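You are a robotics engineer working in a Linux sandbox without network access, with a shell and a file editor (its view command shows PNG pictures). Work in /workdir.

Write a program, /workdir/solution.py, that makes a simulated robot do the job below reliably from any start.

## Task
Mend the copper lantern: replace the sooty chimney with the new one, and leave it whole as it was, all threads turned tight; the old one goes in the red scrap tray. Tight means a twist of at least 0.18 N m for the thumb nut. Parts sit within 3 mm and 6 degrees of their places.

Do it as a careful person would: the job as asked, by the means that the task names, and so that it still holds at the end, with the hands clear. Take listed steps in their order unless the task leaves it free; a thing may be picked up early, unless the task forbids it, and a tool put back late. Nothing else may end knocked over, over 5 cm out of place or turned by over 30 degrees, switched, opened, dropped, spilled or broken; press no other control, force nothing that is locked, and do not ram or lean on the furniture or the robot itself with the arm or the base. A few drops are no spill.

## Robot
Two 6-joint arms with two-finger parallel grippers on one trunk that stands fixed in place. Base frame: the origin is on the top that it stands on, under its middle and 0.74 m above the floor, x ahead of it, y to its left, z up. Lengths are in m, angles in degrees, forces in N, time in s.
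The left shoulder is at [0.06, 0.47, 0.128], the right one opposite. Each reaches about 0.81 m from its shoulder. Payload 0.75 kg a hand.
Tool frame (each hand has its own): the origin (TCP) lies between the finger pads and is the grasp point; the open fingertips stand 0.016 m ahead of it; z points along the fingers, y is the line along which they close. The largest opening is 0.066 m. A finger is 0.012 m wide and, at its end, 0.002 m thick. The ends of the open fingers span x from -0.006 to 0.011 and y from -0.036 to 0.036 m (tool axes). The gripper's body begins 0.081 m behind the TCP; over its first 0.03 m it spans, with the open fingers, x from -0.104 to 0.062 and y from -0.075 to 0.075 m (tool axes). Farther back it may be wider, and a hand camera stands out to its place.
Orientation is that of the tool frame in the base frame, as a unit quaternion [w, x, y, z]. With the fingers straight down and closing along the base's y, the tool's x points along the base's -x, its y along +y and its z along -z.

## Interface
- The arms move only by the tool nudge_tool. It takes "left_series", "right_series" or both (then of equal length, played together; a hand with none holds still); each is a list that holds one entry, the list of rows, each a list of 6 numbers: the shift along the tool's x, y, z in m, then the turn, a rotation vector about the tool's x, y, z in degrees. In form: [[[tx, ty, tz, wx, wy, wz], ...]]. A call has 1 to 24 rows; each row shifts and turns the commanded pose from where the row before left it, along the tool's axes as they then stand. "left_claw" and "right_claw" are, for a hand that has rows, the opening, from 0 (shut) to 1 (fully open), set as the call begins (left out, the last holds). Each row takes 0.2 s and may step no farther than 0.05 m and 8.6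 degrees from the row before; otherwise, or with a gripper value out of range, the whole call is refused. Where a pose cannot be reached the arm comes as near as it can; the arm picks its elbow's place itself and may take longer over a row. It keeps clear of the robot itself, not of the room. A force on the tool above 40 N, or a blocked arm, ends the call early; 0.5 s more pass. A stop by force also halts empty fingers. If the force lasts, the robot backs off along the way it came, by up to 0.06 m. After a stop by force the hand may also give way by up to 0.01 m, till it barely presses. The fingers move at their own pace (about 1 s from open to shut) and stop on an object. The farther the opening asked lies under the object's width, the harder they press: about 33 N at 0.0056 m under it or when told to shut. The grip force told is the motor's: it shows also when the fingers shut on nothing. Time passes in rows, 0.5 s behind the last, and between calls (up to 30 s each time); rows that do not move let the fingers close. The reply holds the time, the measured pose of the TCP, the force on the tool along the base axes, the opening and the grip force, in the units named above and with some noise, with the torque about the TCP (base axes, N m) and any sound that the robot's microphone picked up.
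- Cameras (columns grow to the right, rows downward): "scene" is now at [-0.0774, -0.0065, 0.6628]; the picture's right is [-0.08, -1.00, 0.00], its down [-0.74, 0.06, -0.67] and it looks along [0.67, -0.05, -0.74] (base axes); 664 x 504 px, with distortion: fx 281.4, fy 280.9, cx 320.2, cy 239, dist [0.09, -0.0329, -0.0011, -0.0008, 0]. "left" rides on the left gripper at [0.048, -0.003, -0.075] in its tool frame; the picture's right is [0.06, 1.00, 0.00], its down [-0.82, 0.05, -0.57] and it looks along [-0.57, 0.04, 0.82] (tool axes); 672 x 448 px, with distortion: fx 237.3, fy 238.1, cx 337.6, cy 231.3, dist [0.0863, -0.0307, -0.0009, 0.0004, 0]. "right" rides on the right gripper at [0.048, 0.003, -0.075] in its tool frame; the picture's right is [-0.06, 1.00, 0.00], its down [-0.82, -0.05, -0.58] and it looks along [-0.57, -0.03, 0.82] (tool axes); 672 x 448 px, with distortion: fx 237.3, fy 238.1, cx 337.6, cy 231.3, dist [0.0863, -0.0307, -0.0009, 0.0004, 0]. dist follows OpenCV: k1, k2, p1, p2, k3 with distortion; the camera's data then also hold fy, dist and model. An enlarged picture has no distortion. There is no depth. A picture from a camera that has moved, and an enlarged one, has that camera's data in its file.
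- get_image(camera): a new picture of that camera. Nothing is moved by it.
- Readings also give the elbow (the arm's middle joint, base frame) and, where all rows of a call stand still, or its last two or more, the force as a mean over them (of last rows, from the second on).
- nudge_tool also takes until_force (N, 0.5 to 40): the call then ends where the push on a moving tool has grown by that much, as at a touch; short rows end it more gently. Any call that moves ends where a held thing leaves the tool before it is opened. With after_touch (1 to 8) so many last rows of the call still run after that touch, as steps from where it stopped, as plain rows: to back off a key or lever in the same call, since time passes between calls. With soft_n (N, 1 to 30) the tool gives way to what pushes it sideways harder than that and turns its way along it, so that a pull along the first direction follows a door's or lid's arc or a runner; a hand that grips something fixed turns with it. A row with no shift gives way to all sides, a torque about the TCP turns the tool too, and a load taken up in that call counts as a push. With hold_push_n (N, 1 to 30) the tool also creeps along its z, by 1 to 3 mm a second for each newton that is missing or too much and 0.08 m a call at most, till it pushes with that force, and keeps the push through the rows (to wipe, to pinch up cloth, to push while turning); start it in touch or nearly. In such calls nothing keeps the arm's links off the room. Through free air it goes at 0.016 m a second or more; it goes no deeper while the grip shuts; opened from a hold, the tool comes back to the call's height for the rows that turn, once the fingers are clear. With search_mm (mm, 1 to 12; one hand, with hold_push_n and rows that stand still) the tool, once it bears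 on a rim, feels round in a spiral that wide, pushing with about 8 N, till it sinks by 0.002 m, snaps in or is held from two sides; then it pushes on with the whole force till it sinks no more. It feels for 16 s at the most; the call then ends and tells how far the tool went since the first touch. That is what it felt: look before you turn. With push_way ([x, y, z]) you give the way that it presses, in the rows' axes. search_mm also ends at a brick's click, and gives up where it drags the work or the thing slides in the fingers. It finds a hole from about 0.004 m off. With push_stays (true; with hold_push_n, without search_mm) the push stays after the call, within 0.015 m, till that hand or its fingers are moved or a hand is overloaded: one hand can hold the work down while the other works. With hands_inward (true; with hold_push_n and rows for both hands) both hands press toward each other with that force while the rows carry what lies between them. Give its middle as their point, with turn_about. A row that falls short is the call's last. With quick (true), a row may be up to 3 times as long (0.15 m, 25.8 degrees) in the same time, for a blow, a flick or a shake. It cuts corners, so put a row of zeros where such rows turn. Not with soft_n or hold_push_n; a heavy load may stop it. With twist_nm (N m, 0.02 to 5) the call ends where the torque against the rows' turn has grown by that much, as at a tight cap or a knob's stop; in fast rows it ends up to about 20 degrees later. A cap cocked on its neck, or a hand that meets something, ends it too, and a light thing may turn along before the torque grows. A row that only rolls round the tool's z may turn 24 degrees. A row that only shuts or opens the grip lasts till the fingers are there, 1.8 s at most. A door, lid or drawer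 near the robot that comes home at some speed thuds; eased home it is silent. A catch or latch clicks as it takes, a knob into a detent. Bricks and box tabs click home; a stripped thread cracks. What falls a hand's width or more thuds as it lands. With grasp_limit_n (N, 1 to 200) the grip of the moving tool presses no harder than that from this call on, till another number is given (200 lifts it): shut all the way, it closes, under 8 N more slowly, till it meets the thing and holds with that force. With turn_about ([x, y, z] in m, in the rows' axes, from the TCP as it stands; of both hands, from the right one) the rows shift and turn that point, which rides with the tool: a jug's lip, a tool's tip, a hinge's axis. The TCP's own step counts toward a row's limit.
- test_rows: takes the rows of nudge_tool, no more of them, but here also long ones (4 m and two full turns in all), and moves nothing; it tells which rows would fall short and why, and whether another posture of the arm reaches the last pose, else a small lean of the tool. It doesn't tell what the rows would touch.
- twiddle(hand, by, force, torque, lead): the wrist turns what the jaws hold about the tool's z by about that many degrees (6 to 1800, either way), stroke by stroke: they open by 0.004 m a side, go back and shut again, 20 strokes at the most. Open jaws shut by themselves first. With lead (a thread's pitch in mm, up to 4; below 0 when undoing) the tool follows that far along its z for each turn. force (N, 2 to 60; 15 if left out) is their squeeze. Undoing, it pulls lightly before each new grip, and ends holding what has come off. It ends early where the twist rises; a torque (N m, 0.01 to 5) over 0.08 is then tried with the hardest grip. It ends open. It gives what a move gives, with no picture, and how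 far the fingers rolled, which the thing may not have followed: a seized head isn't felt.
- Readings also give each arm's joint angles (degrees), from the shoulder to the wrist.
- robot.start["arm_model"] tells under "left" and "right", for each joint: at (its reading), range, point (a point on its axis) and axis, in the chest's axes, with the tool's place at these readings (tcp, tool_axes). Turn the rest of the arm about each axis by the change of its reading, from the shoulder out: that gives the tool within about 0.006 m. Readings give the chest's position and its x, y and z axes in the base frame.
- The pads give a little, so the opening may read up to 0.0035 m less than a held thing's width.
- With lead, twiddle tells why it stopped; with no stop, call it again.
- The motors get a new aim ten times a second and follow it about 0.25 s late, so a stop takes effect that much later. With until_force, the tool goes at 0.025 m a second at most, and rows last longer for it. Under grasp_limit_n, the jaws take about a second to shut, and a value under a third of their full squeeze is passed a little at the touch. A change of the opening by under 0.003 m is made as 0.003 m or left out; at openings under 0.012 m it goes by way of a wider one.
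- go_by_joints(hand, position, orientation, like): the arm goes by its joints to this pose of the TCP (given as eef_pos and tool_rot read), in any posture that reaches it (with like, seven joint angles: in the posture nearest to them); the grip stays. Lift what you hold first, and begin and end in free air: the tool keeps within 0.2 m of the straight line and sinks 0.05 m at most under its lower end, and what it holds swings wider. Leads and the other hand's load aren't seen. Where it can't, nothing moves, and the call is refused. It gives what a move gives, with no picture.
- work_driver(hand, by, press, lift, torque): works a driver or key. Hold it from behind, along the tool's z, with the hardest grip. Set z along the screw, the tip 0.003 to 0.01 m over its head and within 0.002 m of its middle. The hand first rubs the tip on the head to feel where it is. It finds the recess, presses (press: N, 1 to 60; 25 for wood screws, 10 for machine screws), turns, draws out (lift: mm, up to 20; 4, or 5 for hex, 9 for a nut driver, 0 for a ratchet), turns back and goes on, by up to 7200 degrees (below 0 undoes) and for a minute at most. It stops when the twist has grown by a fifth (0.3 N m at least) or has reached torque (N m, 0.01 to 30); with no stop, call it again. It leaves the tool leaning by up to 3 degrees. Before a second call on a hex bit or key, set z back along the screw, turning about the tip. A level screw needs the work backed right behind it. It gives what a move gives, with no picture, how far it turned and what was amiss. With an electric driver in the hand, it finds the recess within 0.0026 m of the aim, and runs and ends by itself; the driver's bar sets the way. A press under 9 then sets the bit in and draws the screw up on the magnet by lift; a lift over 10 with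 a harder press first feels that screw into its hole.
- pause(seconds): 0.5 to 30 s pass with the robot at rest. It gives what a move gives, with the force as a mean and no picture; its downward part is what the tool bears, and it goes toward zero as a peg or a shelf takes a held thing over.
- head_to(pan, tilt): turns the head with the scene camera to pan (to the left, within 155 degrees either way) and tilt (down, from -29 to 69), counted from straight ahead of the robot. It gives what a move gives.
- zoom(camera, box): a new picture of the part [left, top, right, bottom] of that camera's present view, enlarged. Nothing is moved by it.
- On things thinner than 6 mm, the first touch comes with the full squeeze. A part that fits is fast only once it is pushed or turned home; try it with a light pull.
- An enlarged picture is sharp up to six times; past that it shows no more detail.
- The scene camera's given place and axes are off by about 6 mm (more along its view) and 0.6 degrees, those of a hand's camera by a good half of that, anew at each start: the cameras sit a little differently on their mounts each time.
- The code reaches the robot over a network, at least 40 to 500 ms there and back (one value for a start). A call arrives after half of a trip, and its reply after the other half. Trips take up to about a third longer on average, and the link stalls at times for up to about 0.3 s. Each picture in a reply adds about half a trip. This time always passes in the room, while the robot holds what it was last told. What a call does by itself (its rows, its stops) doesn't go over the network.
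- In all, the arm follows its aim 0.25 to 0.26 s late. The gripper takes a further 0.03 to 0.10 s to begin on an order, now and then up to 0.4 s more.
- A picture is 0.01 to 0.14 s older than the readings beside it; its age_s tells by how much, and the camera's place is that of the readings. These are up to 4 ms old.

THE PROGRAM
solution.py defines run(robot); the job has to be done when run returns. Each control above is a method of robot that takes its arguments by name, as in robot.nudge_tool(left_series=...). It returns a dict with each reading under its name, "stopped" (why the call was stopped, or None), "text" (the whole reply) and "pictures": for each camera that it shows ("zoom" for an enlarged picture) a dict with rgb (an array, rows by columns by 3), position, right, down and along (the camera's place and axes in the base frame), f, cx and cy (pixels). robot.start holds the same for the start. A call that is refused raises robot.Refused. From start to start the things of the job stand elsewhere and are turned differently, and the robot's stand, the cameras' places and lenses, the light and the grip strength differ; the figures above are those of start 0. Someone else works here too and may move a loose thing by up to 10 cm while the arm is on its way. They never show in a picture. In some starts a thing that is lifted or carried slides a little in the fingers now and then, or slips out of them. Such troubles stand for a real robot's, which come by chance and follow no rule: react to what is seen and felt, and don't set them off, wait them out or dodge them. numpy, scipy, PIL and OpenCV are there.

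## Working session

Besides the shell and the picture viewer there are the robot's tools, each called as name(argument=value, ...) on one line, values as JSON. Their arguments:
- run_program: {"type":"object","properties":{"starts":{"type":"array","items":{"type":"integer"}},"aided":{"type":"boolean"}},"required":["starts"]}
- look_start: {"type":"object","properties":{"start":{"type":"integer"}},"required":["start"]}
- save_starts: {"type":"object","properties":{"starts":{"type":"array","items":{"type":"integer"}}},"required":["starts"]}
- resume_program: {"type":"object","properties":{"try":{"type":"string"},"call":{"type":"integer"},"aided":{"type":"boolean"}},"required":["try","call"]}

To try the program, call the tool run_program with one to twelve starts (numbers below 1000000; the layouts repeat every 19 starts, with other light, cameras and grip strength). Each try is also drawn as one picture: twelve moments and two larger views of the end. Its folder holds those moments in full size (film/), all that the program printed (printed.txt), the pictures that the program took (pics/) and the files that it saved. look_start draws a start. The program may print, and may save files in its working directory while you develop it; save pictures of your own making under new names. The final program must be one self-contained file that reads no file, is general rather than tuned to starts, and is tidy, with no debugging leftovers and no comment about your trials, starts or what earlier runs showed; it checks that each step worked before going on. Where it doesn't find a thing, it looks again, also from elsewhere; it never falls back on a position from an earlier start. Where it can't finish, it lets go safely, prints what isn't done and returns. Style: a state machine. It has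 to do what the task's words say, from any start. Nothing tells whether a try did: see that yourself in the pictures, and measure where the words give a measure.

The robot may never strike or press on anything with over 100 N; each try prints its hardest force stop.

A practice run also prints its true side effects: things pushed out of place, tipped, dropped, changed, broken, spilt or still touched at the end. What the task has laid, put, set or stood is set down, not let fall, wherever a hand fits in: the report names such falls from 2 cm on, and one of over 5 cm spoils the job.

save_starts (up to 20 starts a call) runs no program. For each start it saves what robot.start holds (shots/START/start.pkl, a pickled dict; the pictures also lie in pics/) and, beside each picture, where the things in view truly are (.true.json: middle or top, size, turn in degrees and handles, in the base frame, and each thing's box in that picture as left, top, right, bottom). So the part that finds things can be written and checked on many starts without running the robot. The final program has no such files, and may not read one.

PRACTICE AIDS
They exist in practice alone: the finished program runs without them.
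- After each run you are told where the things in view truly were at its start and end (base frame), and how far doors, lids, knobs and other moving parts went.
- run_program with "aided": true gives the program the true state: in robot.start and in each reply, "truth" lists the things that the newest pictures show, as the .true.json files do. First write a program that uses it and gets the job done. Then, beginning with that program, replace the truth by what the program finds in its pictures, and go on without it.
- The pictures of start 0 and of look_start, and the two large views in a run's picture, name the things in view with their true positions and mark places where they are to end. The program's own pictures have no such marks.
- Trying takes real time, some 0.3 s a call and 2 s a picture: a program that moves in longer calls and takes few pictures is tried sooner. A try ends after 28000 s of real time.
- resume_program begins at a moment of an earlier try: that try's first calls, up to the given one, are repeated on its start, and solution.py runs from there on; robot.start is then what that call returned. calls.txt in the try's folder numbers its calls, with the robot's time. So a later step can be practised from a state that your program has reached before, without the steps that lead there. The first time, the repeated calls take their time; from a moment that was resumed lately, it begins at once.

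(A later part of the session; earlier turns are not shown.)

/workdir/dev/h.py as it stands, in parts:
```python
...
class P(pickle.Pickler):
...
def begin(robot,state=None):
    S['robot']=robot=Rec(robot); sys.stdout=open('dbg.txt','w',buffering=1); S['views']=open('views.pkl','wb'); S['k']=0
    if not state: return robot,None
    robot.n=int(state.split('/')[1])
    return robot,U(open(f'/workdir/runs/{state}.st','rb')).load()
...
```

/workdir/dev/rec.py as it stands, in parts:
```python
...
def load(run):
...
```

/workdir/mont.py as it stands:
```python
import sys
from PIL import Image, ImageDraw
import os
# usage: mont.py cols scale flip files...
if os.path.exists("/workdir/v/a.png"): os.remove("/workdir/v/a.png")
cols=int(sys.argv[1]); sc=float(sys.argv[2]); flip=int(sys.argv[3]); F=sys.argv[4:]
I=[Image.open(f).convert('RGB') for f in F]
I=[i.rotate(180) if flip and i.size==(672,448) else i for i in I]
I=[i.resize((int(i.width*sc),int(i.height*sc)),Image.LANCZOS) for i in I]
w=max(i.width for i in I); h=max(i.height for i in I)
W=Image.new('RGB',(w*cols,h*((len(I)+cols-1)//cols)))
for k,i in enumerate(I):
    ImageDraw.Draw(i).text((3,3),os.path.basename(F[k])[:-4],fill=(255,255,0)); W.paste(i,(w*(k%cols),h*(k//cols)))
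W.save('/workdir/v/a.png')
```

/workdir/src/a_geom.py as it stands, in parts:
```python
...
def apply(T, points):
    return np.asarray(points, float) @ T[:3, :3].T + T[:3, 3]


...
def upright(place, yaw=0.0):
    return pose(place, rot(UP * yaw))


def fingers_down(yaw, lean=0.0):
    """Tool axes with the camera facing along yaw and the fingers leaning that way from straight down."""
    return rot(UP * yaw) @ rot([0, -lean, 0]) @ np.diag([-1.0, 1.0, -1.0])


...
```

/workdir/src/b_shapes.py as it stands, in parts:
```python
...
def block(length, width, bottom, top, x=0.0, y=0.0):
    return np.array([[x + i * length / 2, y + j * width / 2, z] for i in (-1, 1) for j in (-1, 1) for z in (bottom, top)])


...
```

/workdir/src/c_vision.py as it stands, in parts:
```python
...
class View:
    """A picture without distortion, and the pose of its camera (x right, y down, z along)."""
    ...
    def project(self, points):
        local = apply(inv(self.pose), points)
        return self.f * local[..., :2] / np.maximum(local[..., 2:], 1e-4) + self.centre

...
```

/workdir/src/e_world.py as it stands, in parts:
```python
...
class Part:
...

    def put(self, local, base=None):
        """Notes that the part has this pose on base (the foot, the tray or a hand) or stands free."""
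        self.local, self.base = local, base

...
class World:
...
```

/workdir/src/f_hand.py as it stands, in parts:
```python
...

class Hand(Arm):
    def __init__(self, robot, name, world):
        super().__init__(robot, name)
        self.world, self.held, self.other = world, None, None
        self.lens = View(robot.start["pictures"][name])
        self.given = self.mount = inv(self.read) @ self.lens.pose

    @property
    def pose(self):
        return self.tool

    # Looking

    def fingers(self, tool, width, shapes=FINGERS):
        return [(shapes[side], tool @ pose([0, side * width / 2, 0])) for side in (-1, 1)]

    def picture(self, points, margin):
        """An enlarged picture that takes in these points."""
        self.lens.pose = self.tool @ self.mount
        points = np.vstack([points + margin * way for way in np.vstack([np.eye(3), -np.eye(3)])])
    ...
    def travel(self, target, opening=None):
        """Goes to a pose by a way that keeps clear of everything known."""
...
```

```bash
cd /workdir; cat runs/017_start6/dbg.txt | tr -s ' ' | sed 's/\[ /[/g' | grep -v '^ fit' | head -70 | cut -c1-170
```

```text
MOVE yoke (np.float64(4.352448883245742), np.float64(0.0), np.float64(0.0), np.float64(0.0))
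PICK yoke [0, 0]
 #199 315.7 r travel/sweep 10 [356.5 -104. 311.1] lag [-0. 1.8 -0.2 -1.1 0.6 0.1] F [1.8 0.2 -3.8] Tz 0.1 w 32.6
 #200 317.5 r travel/sweep 6 [248.7 -59.8 243.3] lag [-0. 1. -0.2 -1.1 0.1 0.3] F [2.4 3.5 1.9] Tz 0.06 w 32.6
 #201 318.7 r travel/sweep 3 [248.5 -63.7 243.3] lag [0.7 1.6 -0.3 -1.2 0.4 1. ] F [4.5 8.3 2.6] Tz -0.03 w 32.6
 travel 2.0 s 0.025 [17.1 17.1]
 look foot [249.7 -65.8 10. ] 43.2 rise 2.0 skew [-2.2 -0.7 -0. ]
 #203 320.4 r settle/glide 4 [252.4 -62.1 227.6] lag [0.9 0.6 -1. -1.6 0.6 1.7] F [-0.1 1.4 3.1] Tz -0.08 w 32.6
 #204 321.3 r pick/settle 2 [251.9 -62.9 225.3] lag [0.9 2. -0.8 -1.5 0.4 1.5] F [3.2 7.5 1.3] Tz -0.11 w 32.6
 look foot [249.9 -65.1 10. ] 43.2 rise 2.0 skew [-2.1 -0.6 -0. ]
 #206 323.1 r settle/glide 5 [253.2 -64.3 189.7] lag [0.5 0.4 -0.3 -1.1 0.1 1.1] F [0.5 2.2 1.4] Tz -0.05 w 32.6
 #207 324.1 r pick/settle 2 [252.4 -61.9 188.2] lag [-0.1 0.1 0. -1.1 0.4 0.5] F [-2.5 -7. 1.9] Tz 0.12 w 32.6
 #208 325.1 r pick/settle 2 [252.4 -62. 188.3] lag [0.7 1.2 -0.7 -1.4 0.2 1.2] F [2.2 8. 4.4] Tz -0.07 w 32.6
 #209 326.0 r pick/settle 2 [252.4 -62.1 188.3] lag [0.7 1.4 -0.9 -1.4 0.3 1.2] F [2.6 7.3 4.1] Tz -0.09 w 32.6
 #210 327.0 r pick/settle 2 [252.4 -62.3 188.3] lag [0.8 1.5 -1. -1.5 0.3 0.7] F [2. 6.4 2.7] Tz 0.06 w 32.8
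 #211 327.9 r shut/relax 2 [252.6 -62.4 190.3] lag [0.3 0.4 -0.3 -1.2 -0. 1. ] F [0.2 -1.7 4. ] Tz -0.03 w 19.5
 #212 328.9 r pick/creep 2 [252.4 -62.7 190.5] lag [0.3 1.6 0.4 -1.2 0. 1. ] F [2. 2.4 -1.9] Tz -0.01 w 19.4
 #213 329.9 r pick/creep 2 [252.5 -62.8 191.2] lag [0.3 1.6 0.5 -1.2 -0.1 1. ] F [0. -0.3 -5.5] Tz 0.03 w 19.4
 #214 330.8 r pick/creep 2 [252.4 -62.9 192.5] lag [0.3 1.6 0.6 -1.2 -0.1 1. ] F [0.6 0.3 -4.7] Tz 0.05 w 19.4
 #215 331.8 r pick/creep 2 [252.5 -62.8 194.1] lag [0.3 1.6 0.5 -1.2 -0.1 1. ] F [0.4 -0.2 -5. ] Tz 0.0 w 19.4
 #216 332.7 r pick/creep 2 [252.3 -63. 194.6] lag [0.3 1.6 0.8 -1.2 -0.2 0.8] F [-0.2 1.2 -5.7] Tz 0.16 w 19.4
 #217 333.7 r pick/creep 2 [252.3 -63.1 196.1] lag [0.3 1.6 0.8 -1.2 -0.2 1.4] F [1.3 0.3 -4.5] Tz -0.07 w 19.4
 #218 334.6 r pick/creep 2 [252.2 -62.9 199. ] lag [0.3 1.6 0.5 -1.2 0.1 1.4] F [2.7 1.3 -4.7] Tz -0.03 w 19.4
 #219 335.6 r pick/creep 2 [252.3 -63.1 200. ] lag [0.3 1.5 0.7 -1.2 -0.1 1.4] F [0.9 0.8 -5.5] Tz -0.07 w 19.4
 #220 336.6 r pick/creep 2 [252.3 -63. 202.3] lag [0.3 1.6 0.5 -1.2 0. 1.4] F [-0.3 0.2 -5.6] Tz -0.04 w 19.4
 #221 337.5 r pick/creep 2 [252.3 -62.9 205.3] lag [0.3 1.5 0.3 -1.2 0.3 1.4] F [-1.5 -2.8 -4.5] Tz -0.03 w 19.4
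 #222 338.5 r pick/creep 2 [252.1 -63.1 207.1] lag [0.3 1.5 0.3 -1.2 0.4 1.5] F [-1.7 -2.6 -4.1] Tz -0.05 w 19.4
 #223 339.6 r settle/glide 3 [254.3 -62.5 211.2] lag [0.6 0.5 0.7 -1. -0. 1.2] F [-3.8 -7.2 -4.5] Tz -0.05 w 19.4
 #224 340.8 r settle/glide 3 [251.3 -61.2 214.5] lag [0.1 2.1 0.4 -1.2 0.3 1. ] F [0.8 0.3 -4.2] Tz 0.08 w 19.4
 #225 341.8 r pick/settle 2 [249.7 -63.3 216. ] lag [0.9 1.7 -0.2 -1.4 0.2 1.7] F [1. 5.7 -0.7] Tz -0.06 w 19.4
pick yoke -> None
 look foot [249.2 -65.2 10. ] 43.9 rise 2.0 skew [-2.1 -0.6 -0. ] held [3.6 -0.2 18.5] [1.5 0.4]
PLACE yoke [0]
 #227 345.0 r travel/sweep 4 [226. -108.6 227.6] lag [0.3 1.3 0.3 -1. -0.3 1.1] F [3.2 7. 1.3] Tz 0.12 w 19.4
 #228 347.2 r travel/sweep 8 [273.7 -247.1 124.5] lag [0.7 0.9 0.2 -1.1 -0.3 1.6] F [3.2 4.8 -1.5] Tz -0.08 w 19.4
 #229 348.8 r travel/sweep 5 [275. -247.5 40.4] lag [0.5 -0. -0.1 -1.4 0.1 1.9] F [0. 1.3 1.8] Tz -0.05 w 19.4
 travel 1.7 s 0.025 [7.1 18. ]
 #230 349.7 r place/creep 2 [272.8 -246.5 37.5] lag [-0.1 -0.2 0.2 -1.5 -0.3 2. ] F [1.4 -0.1 0.1] Tz -0.03 w 19.4
 #231 350.7 r place/creep 2 [273. -246.3 35.3] lag [0.5 -0.2 0.1 -1.3 -0. 1.8] F [-1. 0.6 1.1] Tz 0.0 w 19.4
 #232 351.6 r place/creep 2 [274.2 -245.5 33.8] lag [0.5 -0.4 0.1 -1.3 -0.3 1.5] F [-0.1 1.5 0. ] Tz 0.08 w 19.4
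 #233 352.6 r place/creep 2 [272.8 -246.3 31.2] lag [-0.1 -0.2 0. -1.3 0.1 2.1] F [0.3 -1.1 1.4] Tz -0.04 w 19.4
 #234 353.6 r place/creep 2 [273.3 -245.9 29.1] lag [-0.1 -0.3 -0. -1. 0.1 1.8] F [-0.1 -0.2 3.1] Tz -0.09 w 19.5
 #235 354.5 r place/creep 2 [273.4 -246.2 28.2] lag [-0.2 -0.5 -0. -1.4 0.2 1.4] F [1. -0.5 10.1] Tz 0.02 w 19.4
 #236 355.5 r place/creep 2 [273.4 -246.2 28.1] lag [-0.2 -0.7 -0.1 -1.4 0.4 1.9] F [0. -2.7 13.4] Tz 0.04 w 19.4
 #237 356.4 r place/creep 2 [273.4 -246.2 28. ] lag [-0.1 -1. 0. -1.5 0.4 2. ] F [-1.6 -3.9 17.6] Tz 0.02 w 19.4
 #238 357.4 r place/relax 2 [273.4 -246.3 28.4] lag [0.2 0.4 0.5 -1.2 0.1 1.6] F [-1. -0.7 2.2] Tz -0.04 w 19.4
 #239 358.4 r place/relax 2 [273.1 -244.3 28.9] lag [0.5 0.4 0.4 -1.2 -0.3 1.6] F [-0.3 1.1 -1.1] Tz 0.05 w 33.4
 #240 360.3 r place/glide 7 [276.2 -244. 80.9] lag [0.3 0.8 0.8 -1. -0.3 1.2] F [-0.4 -0.8 -2.4] Tz 0.07 w 33.4
place yoke -> -0.00038852169564597416
 look yoke [270.8 -248.8 10. ] 37.9 rise 2.0 skew [-2.1 -0.6 -0. ]
KEEP 241
MOVE cowl (np.float64(0.6155669833297299), np.float64(0.0), np.float64(0.3490658503988659), np.float64(0.3490658503988659))
PICK cowl [20, 0]
 #242 363.5 r travel/sweep 5 [273.9 -241.9 163. ] lag [-0. 0.8 1. -0.6 -0.5 1. ] F [0.7 -0.3 -3. ] Tz 0.08 w 55.4
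 #243 365.4 r travel/sweep 7 [296.9 -105.9 209.3] lag [-0.1 0.1 1. -0.8 -0.2 1.4] F [-3.1 -6.1 -3.2] Tz -0.06 w 55.4
 #244 366.8 r travel/sweep 4 [250.8 -62.8 200.9] lag [-0.1 0.4 0.7 -1.2 0.4 0.5] F [-2.5 -6.1 -2. ] Tz 0.08 w 55.4
 travel 1.3 s 0.025 [21.8 15. ]
 look foot [249.2 -65. 10. ] 42.8 rise 2.0 skew [-2.1 -0.4 0. ]
 #246 368.2 r settle/glide 3 [250.3 -61.9 191.4] lag [0.1 1.6 -0.1 -1.1 0.1 0.7] F [4.7 6.4 1.8] Tz 0.08 w 55.4
 look foot [248.8 -64.7 10. ] 42.8 rise 2.0 skew [-2.1 -0.4 0. ]
 #248 369.7 r settle/glide 4 [250.1 -62.2 170.5] lag [0.7 0.2 -0.2 -1.4 0.2 1.3] F [0.7 0.4 2.2] Tz 0.05 w 55.4
 #249 370.7 r pick/settle 2 [250.3 -62.5 167.2] lag [0.7 0.1 0.1 -1.5 -0.1 1.3] F [0.7 1.2 2.6] Tz 0.01 w 55.4
 #250 371.6 r pick/settle 2 [250.2 -62.6 165.7] lag [0.6 0.3 1. -1.3 -0. 1.3] F [-3.2 -4.5 -2.2] Tz -0.08 w 55.4
 #251 372.6 r pick/settle 2 [250.7 -60.6 169.6] lag [-0. 1.8 0.4 -1. 0.2 1.3] F [0.7 1.3 -2.2] Tz -0.04 w 55.4
 #252 373.6 r pick/settle 2 [250.7 -61. 170.4] lag [0. 1.6 -0.3 -1.1 0. 1.3] F [2.7 6.2 1.6] Tz -0.02 w 55.4
 #253 374.5 r pick/settle 2 [250.8 -62.1 166.8] lag [-0. 0.4 -0.3 -1.2 0.1 1.3] F [-0.9 -0.7 1.8] Tz -0.08 w 55.4
 #254 375.5 r shut/relax 2 [250.6 -61.6 166.6] lag [0.3 1. 0.2 -1.1 -0.2 1. ] F [2.1 6.6 4.2] Tz -0.05 w 43.4
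 #255 376.4 r pick/creep 2 [250.3 -62.5 168. ] lag [0.3 1.7 0.9 -1.1 -0.1 1. ] F [0.8 1.6 -3.4] Tz 0.01 w 43.2
 #256 377.4 r pick/creep 2 [250.2 -62.4 169. ] lag [0.3 1.5 1.2 -1.1 -0.4 1. ] F [0.2 1.6 -2.6] Tz -0.03 w 43.2
 #257 378.4 r pick/creep 2 [251.1 -61.4 170.8] lag [0.3 0.6 0.5 -1.2 -0. 1. ] F [-2.2 -6.6 -3.5] Tz -0.02 w 43.2
```

```bash
cd /workdir; cat > solution.py <<'EOF'
import sys; sys.path[:0]=['/workdir/dev']
from h import *
def run(robot):
    robot,_=begin(robot); W=World(); R=Hand(robot,'right',W); L=Hand(robot,'left',W); R.other,L.other=L,R
    print('T0',time.time())
    L.travel(pose([.28,.47,.36],fingers_down(0))); R.travel(pose([.28,-.47,.36],fingers_down(0)))
    r=robot.head_to(pan=0,tilt=55); print(r['text'][-300:],list(r.get('pictures',{})))
    r=robot.get_image(camera='scene'); P=[r['pictures']['scene']]; v=View(P[0])
    T={t['name']:t for t in (r['truth']['things'] if isinstance(r['truth'],dict) else r['truth'])}
    def zoom(px):
        lo,hi=px.min(0),px.max(0); P.append(robot.zoom(camera='scene',box=[int(x) for x in (*lo,*hi)])['pictures']['zoom'])
    b=T['grey work board']; zoom(v.project(apply(upright(b['centre'],b['yaw']*DEG),block(660,370,0,60)*MM)))
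    for n in('lantern foot','red scrap tray'): zoom(v.project(np.array(T[n]['centre']))+np.array([[-60,-45],[60,45]]))
    pickle.dump((P,T),open('scene.pkl','wb')); print('T1',time.time())
EOF
```

```text
(no output)
```

run_program(starts=[1,2,5,9,14,16,19,23,25,38,42,44], aided=true)

```text
start 1: the simulator could not run this start; take another

start 2: the simulator could not run this start; take another

start 5: the simulator could not run this start; take another

start 9: the simulator could not run this start; take another

start 14: the simulator could not run this start; take another

start 16: the simulator could not run this start; take another

start 19: the program crashed; ended at 0 s after 0 calls; force stops 0; side effects: none; picture: runs/020_start19/film.png
truly, at the start (base frame, m): new chimney middle [0.379, 0.052, 0.046], turned -1.0 degrees; ribbed amber globe middle [0.29, -0.035, 0.093], turned 45.0 degrees; copper cowl middle [0.29, -0.035, 0.152], turned 45.0 degrees; brass yoke middle [0.29, -0.035, 0.189], turned 45.0 degrees; thumb nut middle [0.255, -0.071, 0.184], turned 45.0 degrees; thumb nut middle [0.325, 0.0, 0.184], turned 45.0 degrees; sooty chimney middle [0.29, -0.035, 0.084], turned 45.0 degrees; scrap top [0.417, 0.212, 0.014], turned 143.0 degrees; lantern foot middle [0.29, -0.035, 0.1], turned 45.0 degrees; red scrap tray middle [0.417, 0.212, 0.023], turned 143.0 degrees; grey work board middle [0.318, -0.064, 0.005], turned 45.0 degrees; lantern leaflet middle [0.328, 0.397, 0.133], turned 43.0 degrees
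truly, at the end (base frame, m): new chimney middle [0.379, 0.052, 0.046], turned -1.0 degrees; ribbed amber globe middle [0.29, -0.035, 0.093], turned 45.0 degrees; copper cowl middle [0.29, -0.035, 0.152], turned 45.0 degrees; brass yoke middle [0.29, -0.035, 0.189], turned 45.0 degrees; thumb nut middle [0.255, -0.071, 0.184], turned 45.0 degrees; thumb nut middle [0.325, 0.0, 0.184], turned 45.0 degrees; sooty chimney middle [0.29, -0.035, 0.084], turned 45.0 degrees; scrap top [0.417, 0.212, 0.014], turned 143.0 degrees; lantern foot middle [0.29, -0.035, 0.1], turned 45.0 degrees; red scrap tray middle [0.417, 0.212, 0.023], turned 143.0 degrees; grey work board middle [0.318, -0.064, 0.005], turned 45.0 degrees; lantern leaflet middle [0.328, 0.397, 0.133], turned 43.0 degrees
Traceback (most recent call last):
  File "solution.py", line 6, in run
    L.travel(pose([.28,.47,.36],fingers_down(0))); R.travel(pose([.28,-.47,.36],fingers_down(0)))
    ~~~~~~~~^^^^^^^^^^^^^^^^^^^^^^^^^^^^^^^^^^^^^
  File "/workdir/dev/h.py", line 15, in g
    try: r=f(self,*a,**k); return r
           ~^^^^^^^^^^^^^
  File "/workdir/src/f_hand.py", line 127, in travel
    start, end, obstacles = self.joints, self.joints_for(target), self.obstacles()
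                                                                  ~~~~~~~~~~~~~~^^
  File "/workdir/src/f_hand.py", line 117, in obstacles
    return self.world.shapes([self.held, *without]) + [(MAST, np.eye(4))] + self.other.body(self.other.joints, self.other.width)
           ~~~~~~~~~~~~~~~~~^^^^^^^^^^^^^^^^^^^^^^^
  File "/workdir/src/e_world.py", line 55, in shapes
    return [(part.shape, part.pose) for part in self.parts if part.local is not None and part not in without]
                         ^^^^^^^^^
  File "/workdir/src/e_world.py", line 22, in pose
    return self.local if self.base is None else self.base.pose @ self.local
                                                ~~~~~~~~~~~~~~~^~~~~~~~~~~~
ValueError: matmul: Input operand 0 does not have enough dimensions (has 0, gufunc core with signature (n?,k),(k,m?)->(n?,m?) requires 1)

start 23: the program crashed; ended at 0 s after 0 calls; force stops 0; side effects: none; picture: runs/020_start23/film.png
truly, at the start (base frame, m): new chimney middle [0.4, 0.071, 0.046], turned 49.0 degrees; ribbed amber globe middle [0.325, 0.0, 0.093], turned 45.0 degrees; copper cowl middle [0.325, 0.0, 0.152], turned 45.0 degrees; brass yoke middle [0.325, 0.0, 0.189], turned 45.0 degrees; thumb nut middle [0.29, -0.035, 0.184], turned 45.0 degrees; thumb nut middle [0.361, 0.035, 0.184], turned 45.0 degrees; sooty chimney middle [0.325, 0.0, 0.084], turned 45.0 degrees; scrap top [0.552, 0.085, 0.014], turned 45.0 degrees; lantern foot middle [0.325, 0.0, 0.1], turned 45.0 degrees; grey work board middle [0.354, -0.028, 0.005], turned 45.0 degrees; red scrap tray middle [0.552, 0.085, 0.023], turned 45.0 degrees
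truly, at the end (base frame, m): new chimney middle [0.4, 0.071, 0.046], turned 49.0 degrees; ribbed amber globe middle [0.325, 0.0, 0.093], turned 45.0 degrees; copper cowl middle [0.325, 0.0, 0.152], turned 45.0 degrees; brass yoke middle [0.325, 0.0, 0.189], turned 45.0 degrees; thumb nut middle [0.29, -0.035, 0.184], turned 45.0 degrees; thumb nut middle [0.361, 0.035, 0.184], turned 45.0 degrees; sooty chimney middle [0.325, 0.0, 0.084], turned 45.0 degrees; scrap top [0.552, 0.085, 0.014], turned 45.0 degrees; lantern foot middle [0.325, 0.0, 0.1], turned 45.0 degrees; grey work board middle [0.354, -0.028, 0.005], turned 45.0 degrees; red scrap tray middle [0.552, 0.085, 0.023], turned 45.0 degrees
Traceback (most recent call last):
  File "solution.py", line 6, in run
    L.travel(pose([.28,.47,.36],fingers_down(0))); R.travel(pose([.28,-.47,.36],fingers_down(0)))
    ~~~~~~~~^^^^^^^^^^^^^^^^^^^^^^^^^^^^^^^^^^^^^
  File "/workdir/dev/h.py", line 15, in g
    try: r=f(self,*a,**k); return r
           ~^^^^^^^^^^^^^
  File "/workdir/src/f_hand.py", line 127, in travel
    start, end, obstacles = self.joints, self.joints_for(target), self.obstacles()
                                                                  ~~~~~~~~~~~~~~^^
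  File "/workdir/src/f_hand.py", line 117, in obstacles
    return self.world.shapes([self.held, *without]) + [(MAST, np.eye(4))] + self.other.body(self.other.joints, self.other.width)
           ~~~~~~~~~~~~~~~~~^^^^^^^^^^^^^^^^^^^^^^^
  File "/workdir/src/e_world.py", line 55, in shapes
    return [(part.shape, part.pose) for part in self.parts if part.local is not None and part not in without]
                         ^^^^^^^^^
  File "/workdir/src/e_world.py", line 22, in pose
    return self.local if self.base is None else self.base.pose @ self.local
                                                ~~~~~~~~~~~~~~~^~~~~~~~~~~~
ValueError: matmul: Input operand 0 does not have enough dimensions (has 0, gufunc core with signature (n?,k),(k,m?)->(n?,m?) requires 1)

start 25: the program crashed; ended at 0 s after 0 calls; force stops 0; side effects: none; picture: runs/020_start25/film.png
truly, at the start (base frame, m): new chimney middle [0.39, 0.066, 0.046], turned 75.0 degrees; ribbed amber globe middle [0.255, -0.071, 0.093], turned 45.0 degrees; copper cowl middle [0.255, -0.071, 0.152], turned 45.0 degrees; brass yoke middle [0.255, -0.071, 0.189], turned 45.0 degrees; thumb nut middle [0.219, -0.106, 0.184], turned 45.0 degrees; thumb nut middle [0.29, -0.035, 0.184], turned 45.0 degrees; sooty chimney middle [0.255, -0.071, 0.084], turned 45.0 degrees; scrap top [0.481, 0.014, 0.014], turned 45.0 degrees; lantern foot middle [0.255, -0.071, 0.1], turned 45.0 degrees; lantern leaflet middle [0.28, 0.37, 0.133], turned 56.0 degrees; grey work board middle [0.283, -0.099, 0.005], turned 45.0 degrees; red scrap tray middle [0.481, 0.014, 0.023], turned 45.0 degrees
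truly, at the end (base frame, m): new chimney middle [0.39, 0.066, 0.046], turned 75.0 degrees; ribbed amber globe middle [0.255, -0.071, 0.093], turned 45.0 degrees; copper cowl middle [0.255, -0.071, 0.152], turned 45.0 degrees; brass yoke middle [0.255, -0.071, 0.189], turned 45.0 degrees; thumb nut middle [0.219, -0.106, 0.184], turned 45.0 degrees; thumb nut middle [0.29, -0.035, 0.184], turned 45.0 degrees; sooty chimney middle [0.255, -0.071, 0.084], turned 45.0 degrees; scrap top [0.481, 0.014, 0.014], turned 45.0 degrees; lantern foot middle [0.255, -0.071, 0.1], turned 45.0 degrees; lantern leaflet middle [0.28, 0.37, 0.133], turned 56.0 degrees; grey work board middle [0.283, -0.099, 0.005], turned 45.0 degrees; red scrap tray middle [0.481, 0.014, 0.023], turned 45.0 degrees
Traceback (most recent call last):
  File "solution.py", line 6, in run
    L.travel(pose([.28,.47,.36],fingers_down(0))); R.travel(pose([.28,-.47,.36],fingers_down(0)))
    ~~~~~~~~^^^^^^^^^^^^^^^^^^^^^^^^^^^^^^^^^^^^^
  File "/workdir/dev/h.py", line 15, in g
    try: r=f(self,*a,**k); return r
           ~^^^^^^^^^^^^^
  File "/workdir/src/f_hand.py", line 127, in travel
    start, end, obstacles = self.joints, self.joints_for(target), self.obstacles()
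                                                                  ~~~~~~~~~~~~~~^^
  File "/workdir/src/f_hand.py", line 117, in obstacles
    return self.world.shapes([self.held, *without]) + [(MAST, np.eye(4))] + self.other.body(self.other.joints, self.other.width)
           ~~~~~~~~~~~~~~~~~^^^^^^^^^^^^^^^^^^^^^^^
  File "/workdir/src/e_world.py", line 55, in shapes
    return [(part.shape, part.pose) for part in self.parts if part.local is not None and part not in without]
                         ^^^^^^^^^
  File "/workdir/src/e_world.py", line 22, in pose
    return self.local if self.base is None else self.base.pose @ self.local
                                                ~~~~~~~~~~~~~~~^~~~~~~~~~~~
ValueError: matmul: Input operand 0 does not have enough dimensions (has 0, gufunc core with signature (n?,k),(k,m?)->(n?,m?) requires 1)

start 38: the program crashed; ended at 0 s after 0 calls; force stops 0; side effects: none; picture: runs/020_start38/film.png
truly, at the start (base frame, m): new chimney middle [0.379, 0.052, 0.046], turned -1.0 degrees; ribbed amber globe middle [0.29, -0.035, 0.093], turned 45.0 degrees; copper cowl middle [0.29, -0.035, 0.152], turned 45.0 degrees; brass yoke middle [0.29, -0.035, 0.189], turned 45.0 degrees; thumb nut middle [0.255, -0.071, 0.184], turned 45.0 degrees; thumb nut middle [0.325, 0.0, 0.184], turned 45.0 degrees; sooty chimney middle [0.29, -0.035, 0.084], turned 45.0 degrees; scrap top [0.417, 0.212, 0.014], turned 143.0 degrees; lantern leaflet middle [0.328, 0.397, 0.133], turned 43.0 degrees; red scrap tray middle [0.417, 0.212, 0.023], turned 143.0 degrees; lantern foot middle [0.29, -0.035, 0.1], turned 45.0 degrees; grey work board middle [0.318, -0.064, 0.005], turned 45.0 degrees
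truly, at the end (base frame, m): new chimney middle [0.379, 0.052, 0.046], turned -1.0 degrees; ribbed amber globe middle [0.29, -0.035, 0.093], turned 45.0 degrees; copper cowl middle [0.29, -0.035, 0.152], turned 45.0 degrees; brass yoke middle [0.29, -0.035, 0.189], turned 45.0 degrees; thumb nut middle [0.255, -0.071, 0.184], turned 45.0 degrees; thumb nut middle [0.325, 0.0, 0.184], turned 45.0 degrees; sooty chimney middle [0.29, -0.035, 0.084], turned 45.0 degrees; scrap top [0.417, 0.212, 0.014], turned 143.0 degrees; lantern leaflet middle [0.328, 0.397, 0.133], turned 43.0 degrees; red scrap tray middle [0.417, 0.212, 0.023], turned 143.0 degrees; lantern foot middle [0.29, -0.035, 0.1], turned 45.0 degrees; grey work board middle [0.318, -0.064, 0.005], turned 45.0 degrees
Traceback (most recent call last):
  File "solution.py", line 6, in run
    L.travel(pose([.28,.47,.36],fingers_down(0))); R.travel(pose([.28,-.47,.36],fingers_down(0)))
    ~~~~~~~~^^^^^^^^^^^^^^^^^^^^^^^^^^^^^^^^^^^^^
  File "/workdir/dev/h.py", line 15, in g
    try: r=f(self,*a,**k); return r
           ~^^^^^^^^^^^^^
  File "/workdir/src/f_hand.py", line 127, in travel
    start, end, obstacles = self.joints, self.joints_for(target), self.obstacles()
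                                                                  ~~~~~~~~~~~~~~^^
  File "/workdir/src/f_hand.py", line 117, in obstacles
    return self.world.shapes([self.held, *without]) + [(MAST, np.eye(4))] + self.other.body(self.other.joints, self.other.width)
           ~~~~~~~~~~~~~~~~~^^^^^^^^^^^^^^^^^^^^^^^
  File "/workdir/src/e_world.py", line 55, in shapes
    return [(part.shape, part.pose) for part in self.parts if part.local is not None and part not in without]
                         ^^^^^^^^^
  File "/workdir/src/e_world.py", line 22, in pose
    return self.local if self.base is None else self.base.pose @ self.local
                                                ~~~~~~~~~~~~~~~^~~~~~~~~~~~
ValueError: matmul: Input operand 0 does not have enough dimensions (has 0, gufunc core with signature (n?,k),(k,m?)->(n?,m?) requires 1)

start 42: the program crashed; ended at 0 s after 0 calls; force stops 0; side effects: none; picture: runs/020_start42/film.png
truly, at the start (base frame, m): new chimney middle [0.4, 0.071, 0.046], turned 49.0 degrees; ribbed amber globe middle [0.325, 0.0, 0.093], turned 45.0 degrees; copper cowl middle [0.325, 0.0, 0.152], turned 45.0 degrees; brass yoke middle [0.325, 0.0, 0.189], turned 45.0 degrees; thumb nut middle [0.29, -0.035, 0.184], turned 45.0 degrees; thumb nut middle [0.361, 0.035, 0.184], turned 45.0 degrees; sooty chimney middle [0.325, 0.0, 0.084], turned 45.0 degrees; scrap top [0.552, 0.085, 0.014], turned 45.0 degrees; lantern foot middle [0.325, 0.0, 0.1], turned 45.0 degrees; grey work board middle [0.354, -0.028, 0.005], turned 45.0 degrees; red scrap tray middle [0.552, 0.085, 0.023], turned 45.0 degrees
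truly, at the end (base frame, m): new chimney middle [0.4, 0.071, 0.046], turned 49.0 degrees; ribbed amber globe middle [0.325, 0.0, 0.093], turned 45.0 degrees; copper cowl middle [0.325, 0.0, 0.152], turned 45.0 degrees; brass yoke middle [0.325, 0.0, 0.189], turned 45.0 degrees; thumb nut middle [0.29, -0.035, 0.184], turned 45.0 degrees; thumb nut middle [0.361, 0.035, 0.184], turned 45.0 degrees; sooty chimney middle [0.325, 0.0, 0.084], turned 45.0 degrees; scrap top [0.552, 0.085, 0.014], turned 45.0 degrees; lantern foot middle [0.325, 0.0, 0.1], turned 45.0 degrees; grey work board middle [0.354, -0.028, 0.005], turned 45.0 degrees; red scrap tray middle [0.552, 0.085, 0.023], turned 45.0 degrees
Traceback (most recent call last):
  File "solution.py", line 6, in run
    L.travel(pose([.28,.47,.36],fingers_down(0))); R.travel(pose([.28,-.47,.36],fingers_down(0)))
    ~~~~~~~~^^^^^^^^^^^^^^^^^^^^^^^^^^^^^^^^^^^^^
  File "/workdir/dev/h.py", line 15, in g
    try: r=f(self,*a,**k); return r
           ~^^^^^^^^^^^^^
  File "/workdir/src/f_hand.py", line 127, in travel
    start, end, obstacles = self.joints, self.joints_for(target), self.obstacles()
                                                                  ~~~~~~~~~~~~~~^^
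  File "/workdir/src/f_hand.py", line 117, in obstacles
    return self.world.shapes([self.held, *without]) + [(MAST, np.eye(4))] + self.other.body(self.other.joints, self.other.width)
           ~~~~~~~~~~~~~~~~~^^^^^^^^^^^^^^^^^^^^^^^
  File "/workdir/src/e_world.py", line 55, in shapes
    return [(part.shape, part.pose) for part in self.parts if part.local is not None and part not in without]
                         ^^^^^^^^^
  File "/workdir/src/e_world.py", line 22, in pose
    return self.local if self.base is None else self.base.pose @ self.local
                                                ~~~~~~~~~~~~~~~^~~~~~~~~~~~
ValueError: matmul: Input operand 0 does not have enough dimensions (has 0, gufunc core with signature (n?,k),(k,m?)->(n?,m?) requires 1)

start 44: the simulator could not run this start; take another
```

```bash
cd /workdir; python - <<'EOF'
import re
p='src/e_world.py'; s=open(p).read()
s=s.replace("""    def put(self, local, base=None):""","""    @property
    def known(self):
        return self.local is not None and (self.base is None or self.base.known)

    def put(self, local, base=None):""")
s=s.replace("if part.local is not None and part not in without","if part.known and part not in without")
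open(p,'w').write(s)
p='src/f_hand.py'; s=open(p).read()
s=s.replace("class Hand(Arm):\n","class Hand(Arm):\n    known = True\n\n")
open(p,'w').write(s)
EOF
cat > /tmp/t.py <<'EOF'
import sys,pickle; sys.path[:0]=['/workdir/src']
from f_hand import *
class Rb: pass
for s in (0,3,7):
    r=Rb(); r.start=pickle.load(open(f'/workdir/shots/{s}/start.pkl','rb')); r.nudge_tool=lambda **k:(print([len(v[0]) for v in k.values()]),dict(r.start,stopped=None,text=''))[1]
    W=World(); R=Hand(r,'right',W); L=Hand(r,'left',W); R.other,L.other=L,R
    L.travel(pose([.28,.47,.36],fingers_down(0))); R.travel(pose([.28,-.47,.36],fingers_down(0)))
EOF
python /tmp/t.py; rm -rf runs/020*
```

```text
[16]
[4]
[4]
[12]
[18]
[15]
```

run_program(starts=[20,21,24,28,33,35,0,8,12,13], aided=true)

```text
start 20: the program crashed; ended at 8 s after 4 calls; force stops 0; side effects: none; picture: runs/021_start20/film.png
truly, at the start (base frame, m): new chimney middle [0.392, 0.112, 0.046], turned 92.0 degrees; ribbed amber globe middle [0.255, -0.071, 0.093], turned 45.0 degrees; copper cowl middle [0.255, -0.071, 0.152], turned 45.0 degrees; brass yoke middle [0.255, -0.071, 0.189], turned 45.0 degrees; thumb nut middle [0.219, -0.106, 0.184], turned 45.0 degrees; thumb nut middle [0.29, -0.035, 0.184], turned 45.0 degrees; sooty chimney middle [0.255, -0.071, 0.084], turned 45.0 degrees; scrap top [0.481, 0.014, 0.014], turned 45.0 degrees; lantern foot middle [0.255, -0.071, 0.1], turned 45.0 degrees; lantern leaflet middle [0.315, 0.393, 0.133], turned 46.0 degrees; grey work board middle [0.283, -0.099, 0.005], turned 45.0 degrees; red scrap tray middle [0.481, 0.014, 0.023], turned 45.0 degrees
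truly, at the end (base frame, m): new chimney middle [0.392, 0.112, 0.046], turned 92.0 degrees; ribbed amber globe middle [0.255, -0.071, 0.093], turned 45.0 degrees; copper cowl middle [0.255, -0.071, 0.152], turned 45.0 degrees; brass yoke middle [0.255, -0.071, 0.189], turned 45.0 degrees; thumb nut middle [0.219, -0.106, 0.184], turned 45.0 degrees; thumb nut middle [0.29, -0.035, 0.184], turned 45.0 degrees; sooty chimney middle [0.255, -0.071, 0.084], turned 45.0 degrees; scrap top [0.481, 0.014, 0.014], turned 45.0 degrees; lantern leaflet middle [0.315, 0.393, 0.133], turned 46.0 degrees
Traceback (most recent call last):
  File "solution.py", line 12, in run
    b=T['grey work board']; zoom(v.project(apply(upright(b['centre'],b['yaw']*DEG),block(660,370,0,60)*MM)))
      ~^^^^^^^^^^^^^^^^^^^
KeyError: 'grey work board'

start 21: the simulator could not run this start; take another

start 24: the program crashed; ended at 5 s after 4 calls; force stops 0; side effects: none; picture: runs/021_start24/film.png
truly, at the start (base frame, m): new chimney middle [0.332, 0.092, 0.046], turned 45.0 degrees; ribbed amber globe middle [0.255, -0.071, 0.093], turned 45.0 degrees; copper cowl middle [0.255, -0.071, 0.152], turned 45.0 degrees; brass yoke middle [0.255, -0.071, 0.189], turned 45.0 degrees; thumb nut middle [0.219, -0.106, 0.184], turned 45.0 degrees; thumb nut middle [0.29, -0.035, 0.184], turned 45.0 degrees; sooty chimney middle [0.255, -0.071, 0.084], turned 45.0 degrees; scrap top [0.392, 0.013, 0.014], turned -123.0 degrees; lantern leaflet middle [0.271, 0.359, 0.133], turned 40.0 degrees
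truly, at the end (base frame, m): new chimney middle [0.332, 0.092, 0.046], turned 45.0 degrees; ribbed amber globe middle [0.255, -0.071, 0.093], turned 45.0 degrees; copper cowl middle [0.255, -0.071, 0.152], turned 45.0 degrees; brass yoke middle [0.255, -0.071, 0.189], turned 45.0 degrees; thumb nut middle [0.219, -0.106, 0.184], turned 45.0 degrees; thumb nut middle [0.29, -0.035, 0.184], turned 45.0 degrees; sooty chimney middle [0.255, -0.071, 0.084], turned 45.0 degrees; scrap top [0.392, 0.013, 0.014], turned -123.0 degrees; lantern leaflet middle [0.271, 0.359, 0.133], turned 40.0 degrees
Traceback (most recent call last):
  File "solution.py", line 12, in run
    b=T['grey work board']; zoom(v.project(apply(upright(b['centre'],b['yaw']*DEG),block(660,370,0,60)*MM)))
      ~^^^^^^^^^^^^^^^^^^^
KeyError: 'grey work board'

start 28: the program crashed; ended at 5 s after 4 calls; force stops 0; side effects: none; picture: runs/021_start28/film.png
truly, at the start (base frame, m): new chimney middle [0.138, -0.12, 0.046], turned -105.0 degrees; ribbed amber globe middle [0.255, -0.071, 0.093], turned 45.0 degrees; copper cowl middle [0.255, -0.071, 0.152], turned 45.0 degrees; brass yoke middle [0.255, -0.071, 0.189], turned 45.0 degrees; thumb nut middle [0.219, -0.106, 0.184], turned 45.0 degrees; thumb nut middle [0.29, -0.035, 0.184], turned 45.0 degrees; sooty chimney middle [0.255, -0.071, 0.084], turned 45.0 degrees; scrap top [0.359, 0.136, 0.014], turned 8.0 degrees; lantern leaflet middle [0.283, 0.394, 0.133], turned 46.0 degrees
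truly, at the end (base frame, m): new chimney middle [0.138, -0.12, 0.046], turned -105.0 degrees; ribbed amber globe middle [0.255, -0.071, 0.093], turned 45.0 degrees; copper cowl middle [0.255, -0.071, 0.152], turned 45.0 degrees; brass yoke middle [0.255, -0.071, 0.189], turned 45.0 degrees; thumb nut middle [0.219, -0.106, 0.184], turned 45.0 degrees; thumb nut middle [0.29, -0.035, 0.184], turned 45.0 degrees; sooty chimney middle [0.255, -0.071, 0.084], turned 45.0 degrees; scrap top [0.359, 0.136, 0.014], turned 8.0 degrees; lantern leaflet middle [0.283, 0.394, 0.133], turned 46.0 degrees
Traceback (most recent call last):
  File "solution.py", line 12, in run
    b=T['grey work board']; zoom(v.project(apply(upright(b['centre'],b['yaw']*DEG),block(660,370,0,60)*MM)))
      ~^^^^^^^^^^^^^^^^^^^
KeyError: 'grey work board'

start 33: the simulator could not run this start; take another

start 35: the program crashed; ended at 7 s after 4 calls; force stops 0; side effects: none; picture: runs/021_start35/film.png
truly, at the start (base frame, m): new chimney middle [0.4, 0.077, 0.046], turned 149.0 degrees; ribbed amber globe middle [0.255, -0.071, 0.093], turned 45.0 degrees; copper cowl middle [0.255, -0.071, 0.152], turned 45.0 degrees; brass yoke middle [0.255, -0.071, 0.189], turned 45.0 degrees; thumb nut middle [0.219, -0.106, 0.184], turned 45.0 degrees; thumb nut middle [0.29, -0.035, 0.184], turned 45.0 degrees; sooty chimney middle [0.255, -0.071, 0.084], turned 45.0 degrees; scrap top [0.481, 0.014, 0.014], turned 45.0 degrees; lantern foot middle [0.255, -0.071, 0.1], turned 45.0 degrees; grey work board middle [0.283, -0.099, 0.005], turned 45.0 degrees; red scrap tray middle [0.481, 0.014, 0.023], turned 45.0 degrees; lantern leaflet middle [0.305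, 0.402, 0.133], turned 45.0 degrees
truly, at the end (base frame, m): new chimney middle [0.4, 0.077, 0.046], turned 149.0 degrees; ribbed amber globe middle [0.255, -0.071, 0.093], turned 45.0 degrees; copper cowl middle [0.255, -0.071, 0.152], turned 45.0 degrees; brass yoke middle [0.255, -0.071, 0.189], turned 45.0 degrees; thumb nut middle [0.219, -0.106, 0.184], turned 45.0 degrees; thumb nut middle [0.29, -0.035, 0.184], turned 45.0 degrees; sooty chimney middle [0.255, -0.071, 0.084], turned 45.0 degrees; scrap top [0.481, 0.014, 0.014], turned 45.0 degrees; lantern leaflet middle [0.305, 0.402, 0.133], turned 45.0 degrees
Traceback (most recent call last):
  File "solution.py", line 12, in run
    b=T['grey work board']; zoom(v.project(apply(upright(b['centre'],b['yaw']*DEG),block(660,370,0,60)*MM)))
      ~^^^^^^^^^^^^^^^^^^^
KeyError: 'grey work board'

start 0: the program crashed; ended at 7 s after 4 calls; force stops 0; side effects: none; picture: runs/021_start0/film.png
truly, at the start (base frame, m): new chimney middle [0.379, 0.052, 0.046], turned -1.0 degrees; ribbed amber globe middle [0.29, -0.035, 0.093], turned 45.0 degrees; copper cowl middle [0.29, -0.035, 0.152], turned 45.0 degrees; brass yoke middle [0.29, -0.035, 0.189], turned 45.0 degrees; thumb nut middle [0.255, -0.071, 0.184], turned 45.0 degrees; thumb nut middle [0.325, 0.0, 0.184], turned 45.0 degrees; sooty chimney middle [0.29, -0.035, 0.084], turned 45.0 degrees; scrap top [0.417, 0.212, 0.014], turned 143.0 degrees; lantern foot middle [0.29, -0.035, 0.1], turned 45.0 degrees; red scrap tray middle [0.417, 0.212, 0.023], turned 143.0 degrees; grey work board middle [0.318, -0.064, 0.005], turned 45.0 degrees; lantern leaflet middle [0.328, 0.397, 0.133], turned 43.0 degrees
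truly, at the end (base frame, m): new chimney middle [0.379, 0.052, 0.046], turned -1.0 degrees; ribbed amber globe middle [0.29, -0.035, 0.093], turned 45.0 degrees; copper cowl middle [0.29, -0.035, 0.152], turned 45.0 degrees; brass yoke middle [0.29, -0.035, 0.189], turned 45.0 degrees; thumb nut middle [0.255, -0.071, 0.184], turned 45.0 degrees; thumb nut middle [0.325, 0.0, 0.184], turned 45.0 degrees; sooty chimney middle [0.29, -0.035, 0.084], turned 45.0 degrees; scrap top [0.417, 0.212, 0.014], turned 143.0 degrees; lantern leaflet middle [0.328, 0.397, 0.133], turned 43.0 degrees
Traceback (most recent call last):
  File "solution.py", line 12, in run
    b=T['grey work board']; zoom(v.project(apply(upright(b['centre'],b['yaw']*DEG),block(660,370,0,60)*MM)))
      ~^^^^^^^^^^^^^^^^^^^
KeyError: 'grey work board'

start 8: the program crashed; ended at 10 s after 4 calls; force stops 0; side effects: none; picture: runs/021_start8/film.png
truly, at the start (base frame, m): new chimney middle [0.18, -0.062, 0.046], turned -47.0 degrees; ribbed amber globe middle [0.29, -0.035, 0.093], turned 45.0 degrees; copper cowl middle [0.29, -0.035, 0.152], turned 45.0 degrees; brass yoke middle [0.29, -0.035, 0.189], turned 45.0 degrees; thumb nut middle [0.255, -0.071, 0.184], turned 45.0 degrees; thumb nut middle [0.325, 0.0, 0.184], turned 45.0 degrees; sooty chimney middle [0.29, -0.035, 0.084], turned 45.0 degrees; scrap top [0.413, 0.151, 0.014], turned 127.0 degrees; lantern foot middle [0.29, -0.035, 0.1], turned 45.0 degrees; grey work board middle [0.318, -0.064, 0.005], turned 45.0 degrees; red scrap tray middle [0.413, 0.151, 0.023], turned 127.0 degrees; lantern leaflet middle [0.363, 0.399, 0.133], turned 44.0 degrees
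truly, at the end (base frame, m): new chimney middle [0.18, -0.062, 0.046], turned -47.0 degrees; ribbed amber globe middle [0.29, -0.035, 0.093], turned 45.0 degrees; copper cowl middle [0.29, -0.035, 0.152], turned 45.0 degrees; brass yoke middle [0.29, -0.035, 0.189], turned 45.0 degrees; thumb nut middle [0.255, -0.071, 0.184], turned 45.0 degrees; thumb nut middle [0.325, 0.0, 0.184], turned 45.0 degrees; sooty chimney middle [0.29, -0.035, 0.084], turned 45.0 degrees; scrap top [0.413, 0.151, 0.014], turned 127.0 degrees; lantern leaflet middle [0.363, 0.399, 0.133], turned 44.0 degrees
Traceback (most recent call last):
  File "solution.py", line 12, in run
    b=T['grey work board']; zoom(v.project(apply(upright(b['centre'],b['yaw']*DEG),block(660,370,0,60)*MM)))
      ~^^^^^^^^^^^^^^^^^^^
KeyError: 'grey work board'

start 12: the program crashed; ended at 10 s after 4 calls; force stops 0; side effects: none; picture: runs/021_start12/film.png
truly, at the start (base frame, m): new chimney middle [0.418, 0.097, 0.046], turned -168.0 degrees; ribbed amber globe middle [0.325, 0.0, 0.093], turned 45.0 degrees; copper cowl middle [0.325, 0.0, 0.152], turned 45.0 degrees; brass yoke middle [0.325, 0.0, 0.189], turned 45.0 degrees; thumb nut middle [0.29, -0.035, 0.184], turned 45.0 degrees; thumb nut middle [0.361, 0.035, 0.184], turned 45.0 degrees; sooty chimney middle [0.325, 0.0, 0.084], turned 45.0 degrees; scrap top [0.552, 0.085, 0.014], turned 45.0 degrees; lantern foot middle [0.325, 0.0, 0.1], turned 45.0 degrees; grey work board middle [0.354, -0.028, 0.005], turned 45.0 degrees; lantern leaflet middle [0.367, 0.416, 0.133], turned 48.0 degrees; red scrap tray middle [0.552, 0.085, 0.023], turned 45.0 degrees
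truly, at the end (base frame, m): new chimney middle [0.418, 0.097, 0.046], turned -168.0 degrees; ribbed amber globe middle [0.325, 0.0, 0.093], turned 45.0 degrees; copper cowl middle [0.325, 0.0, 0.152], turned 45.0 degrees; brass yoke middle [0.325, 0.0, 0.189], turned 45.0 degrees; thumb nut middle [0.29, -0.035, 0.184], turned 45.0 degrees; thumb nut middle [0.361, 0.035, 0.184], turned 45.0 degrees; sooty chimney middle [0.325, 0.0, 0.084], turned 45.0 degrees; scrap top [0.552, 0.085, 0.014], turned 45.0 degrees; lantern leaflet middle [0.367, 0.416, 0.133], turned 48.0 degrees
Traceback (most recent call last):
  File "solution.py", line 12, in run
    b=T['grey work board']; zoom(v.project(apply(upright(b['centre'],b['yaw']*DEG),block(660,370,0,60)*MM)))
      ~^^^^^^^^^^^^^^^^^^^
KeyError: 'grey work board'

start 13: the program crashed; ended at 7 s after 4 calls; force stops 0; side effects: none; picture: runs/021_start13/film.png
truly, at the start (base frame, m): new chimney middle [0.266, 0.103, 0.046], turned -159.0 degrees; ribbed amber globe middle [0.255, -0.071, 0.093], turned 45.0 degrees; copper cowl middle [0.255, -0.071, 0.152], turned 45.0 degrees; brass yoke middle [0.255, -0.071, 0.189], turned 45.0 degrees; thumb nut middle [0.219, -0.106, 0.184], turned 45.0 degrees; thumb nut middle [0.29, -0.035, 0.184], turned 45.0 degrees; sooty chimney middle [0.255, -0.071, 0.084], turned 45.0 degrees; scrap top [0.417, 0.011, 0.014], turned 114.0 degrees; lantern foot middle [0.255, -0.071, 0.1], turned 45.0 degrees; red scrap tray middle [0.417, 0.011, 0.023], turned 114.0 degrees; grey work board middle [0.283, -0.099, 0.005], turned 45.0 degrees; lantern leaflet middle [0.285, 0.393, 0.133], turned 51.0 degrees
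truly, at the end (base frame, m): new chimney middle [0.266, 0.103, 0.046], turned -159.0 degrees; ribbed amber globe middle [0.255, -0.071, 0.093], turned 45.0 degrees; copper cowl middle [0.255, -0.071, 0.152], turned 45.0 degrees; brass yoke middle [0.255, -0.071, 0.189], turned 45.0 degrees; thumb nut middle [0.219, -0.106, 0.184], turned 45.0 degrees; thumb nut middle [0.29, -0.035, 0.184], turned 45.0 degrees; sooty chimney middle [0.255, -0.071, 0.084], turned 45.0 degrees; scrap top [0.417, 0.011, 0.014], turned 114.0 degrees; lantern leaflet middle [0.285, 0.393, 0.133], turned 51.0 degrees
Traceback (most recent call last):
  File "solution.py", line 12, in run
    b=T['grey work board']; zoom(v.project(apply(upright(b['centre'],b['yaw']*DEG),block(660,370,0,60)*MM)))
      ~^^^^^^^^^^^^^^^^^^^
KeyError: 'grey work board'
```

```bash
cd /workdir; grep -h T0 runs/021*/dbg.txt; ls runs/021_start20/pics; python mont.py 3 0.66 0 $(for s in 20 24 28 35 0 8; do ls runs/021_start$s/pics/*scene.png | tail -1; done); cat runs/021_start20/pics/00[1-9]*scene.json
```

```text
T0 1798737101.574724
T0 1798737080.0007102
T0 1798737080.9929755
T0 1798737100.8472812
T0 1798737059.4559364
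T0 1798737061.9898832
T0 1798737061.0920272
T0 1798737059.6629202
000_left.json
000_left.png
000_right.json
000_right.png
000_scene.json
000_scene.png
005_scene.json
005_scene.png
{"position": [-0.0844, 0.0, 0.653], "right": [0.001, -1.0, 0.0], "down": [-0.8183, -0.0009, -0.5748], "along": [0.5748, 0.0006, -0.8183], "f": 300.0, "cx": 320.2, "cy": 239.0, "fy": 299.5, "dist": [0.09, -0.0329, -0.0011, -0.0008, 0], "model": "radial", "age_s": 0.025}
```

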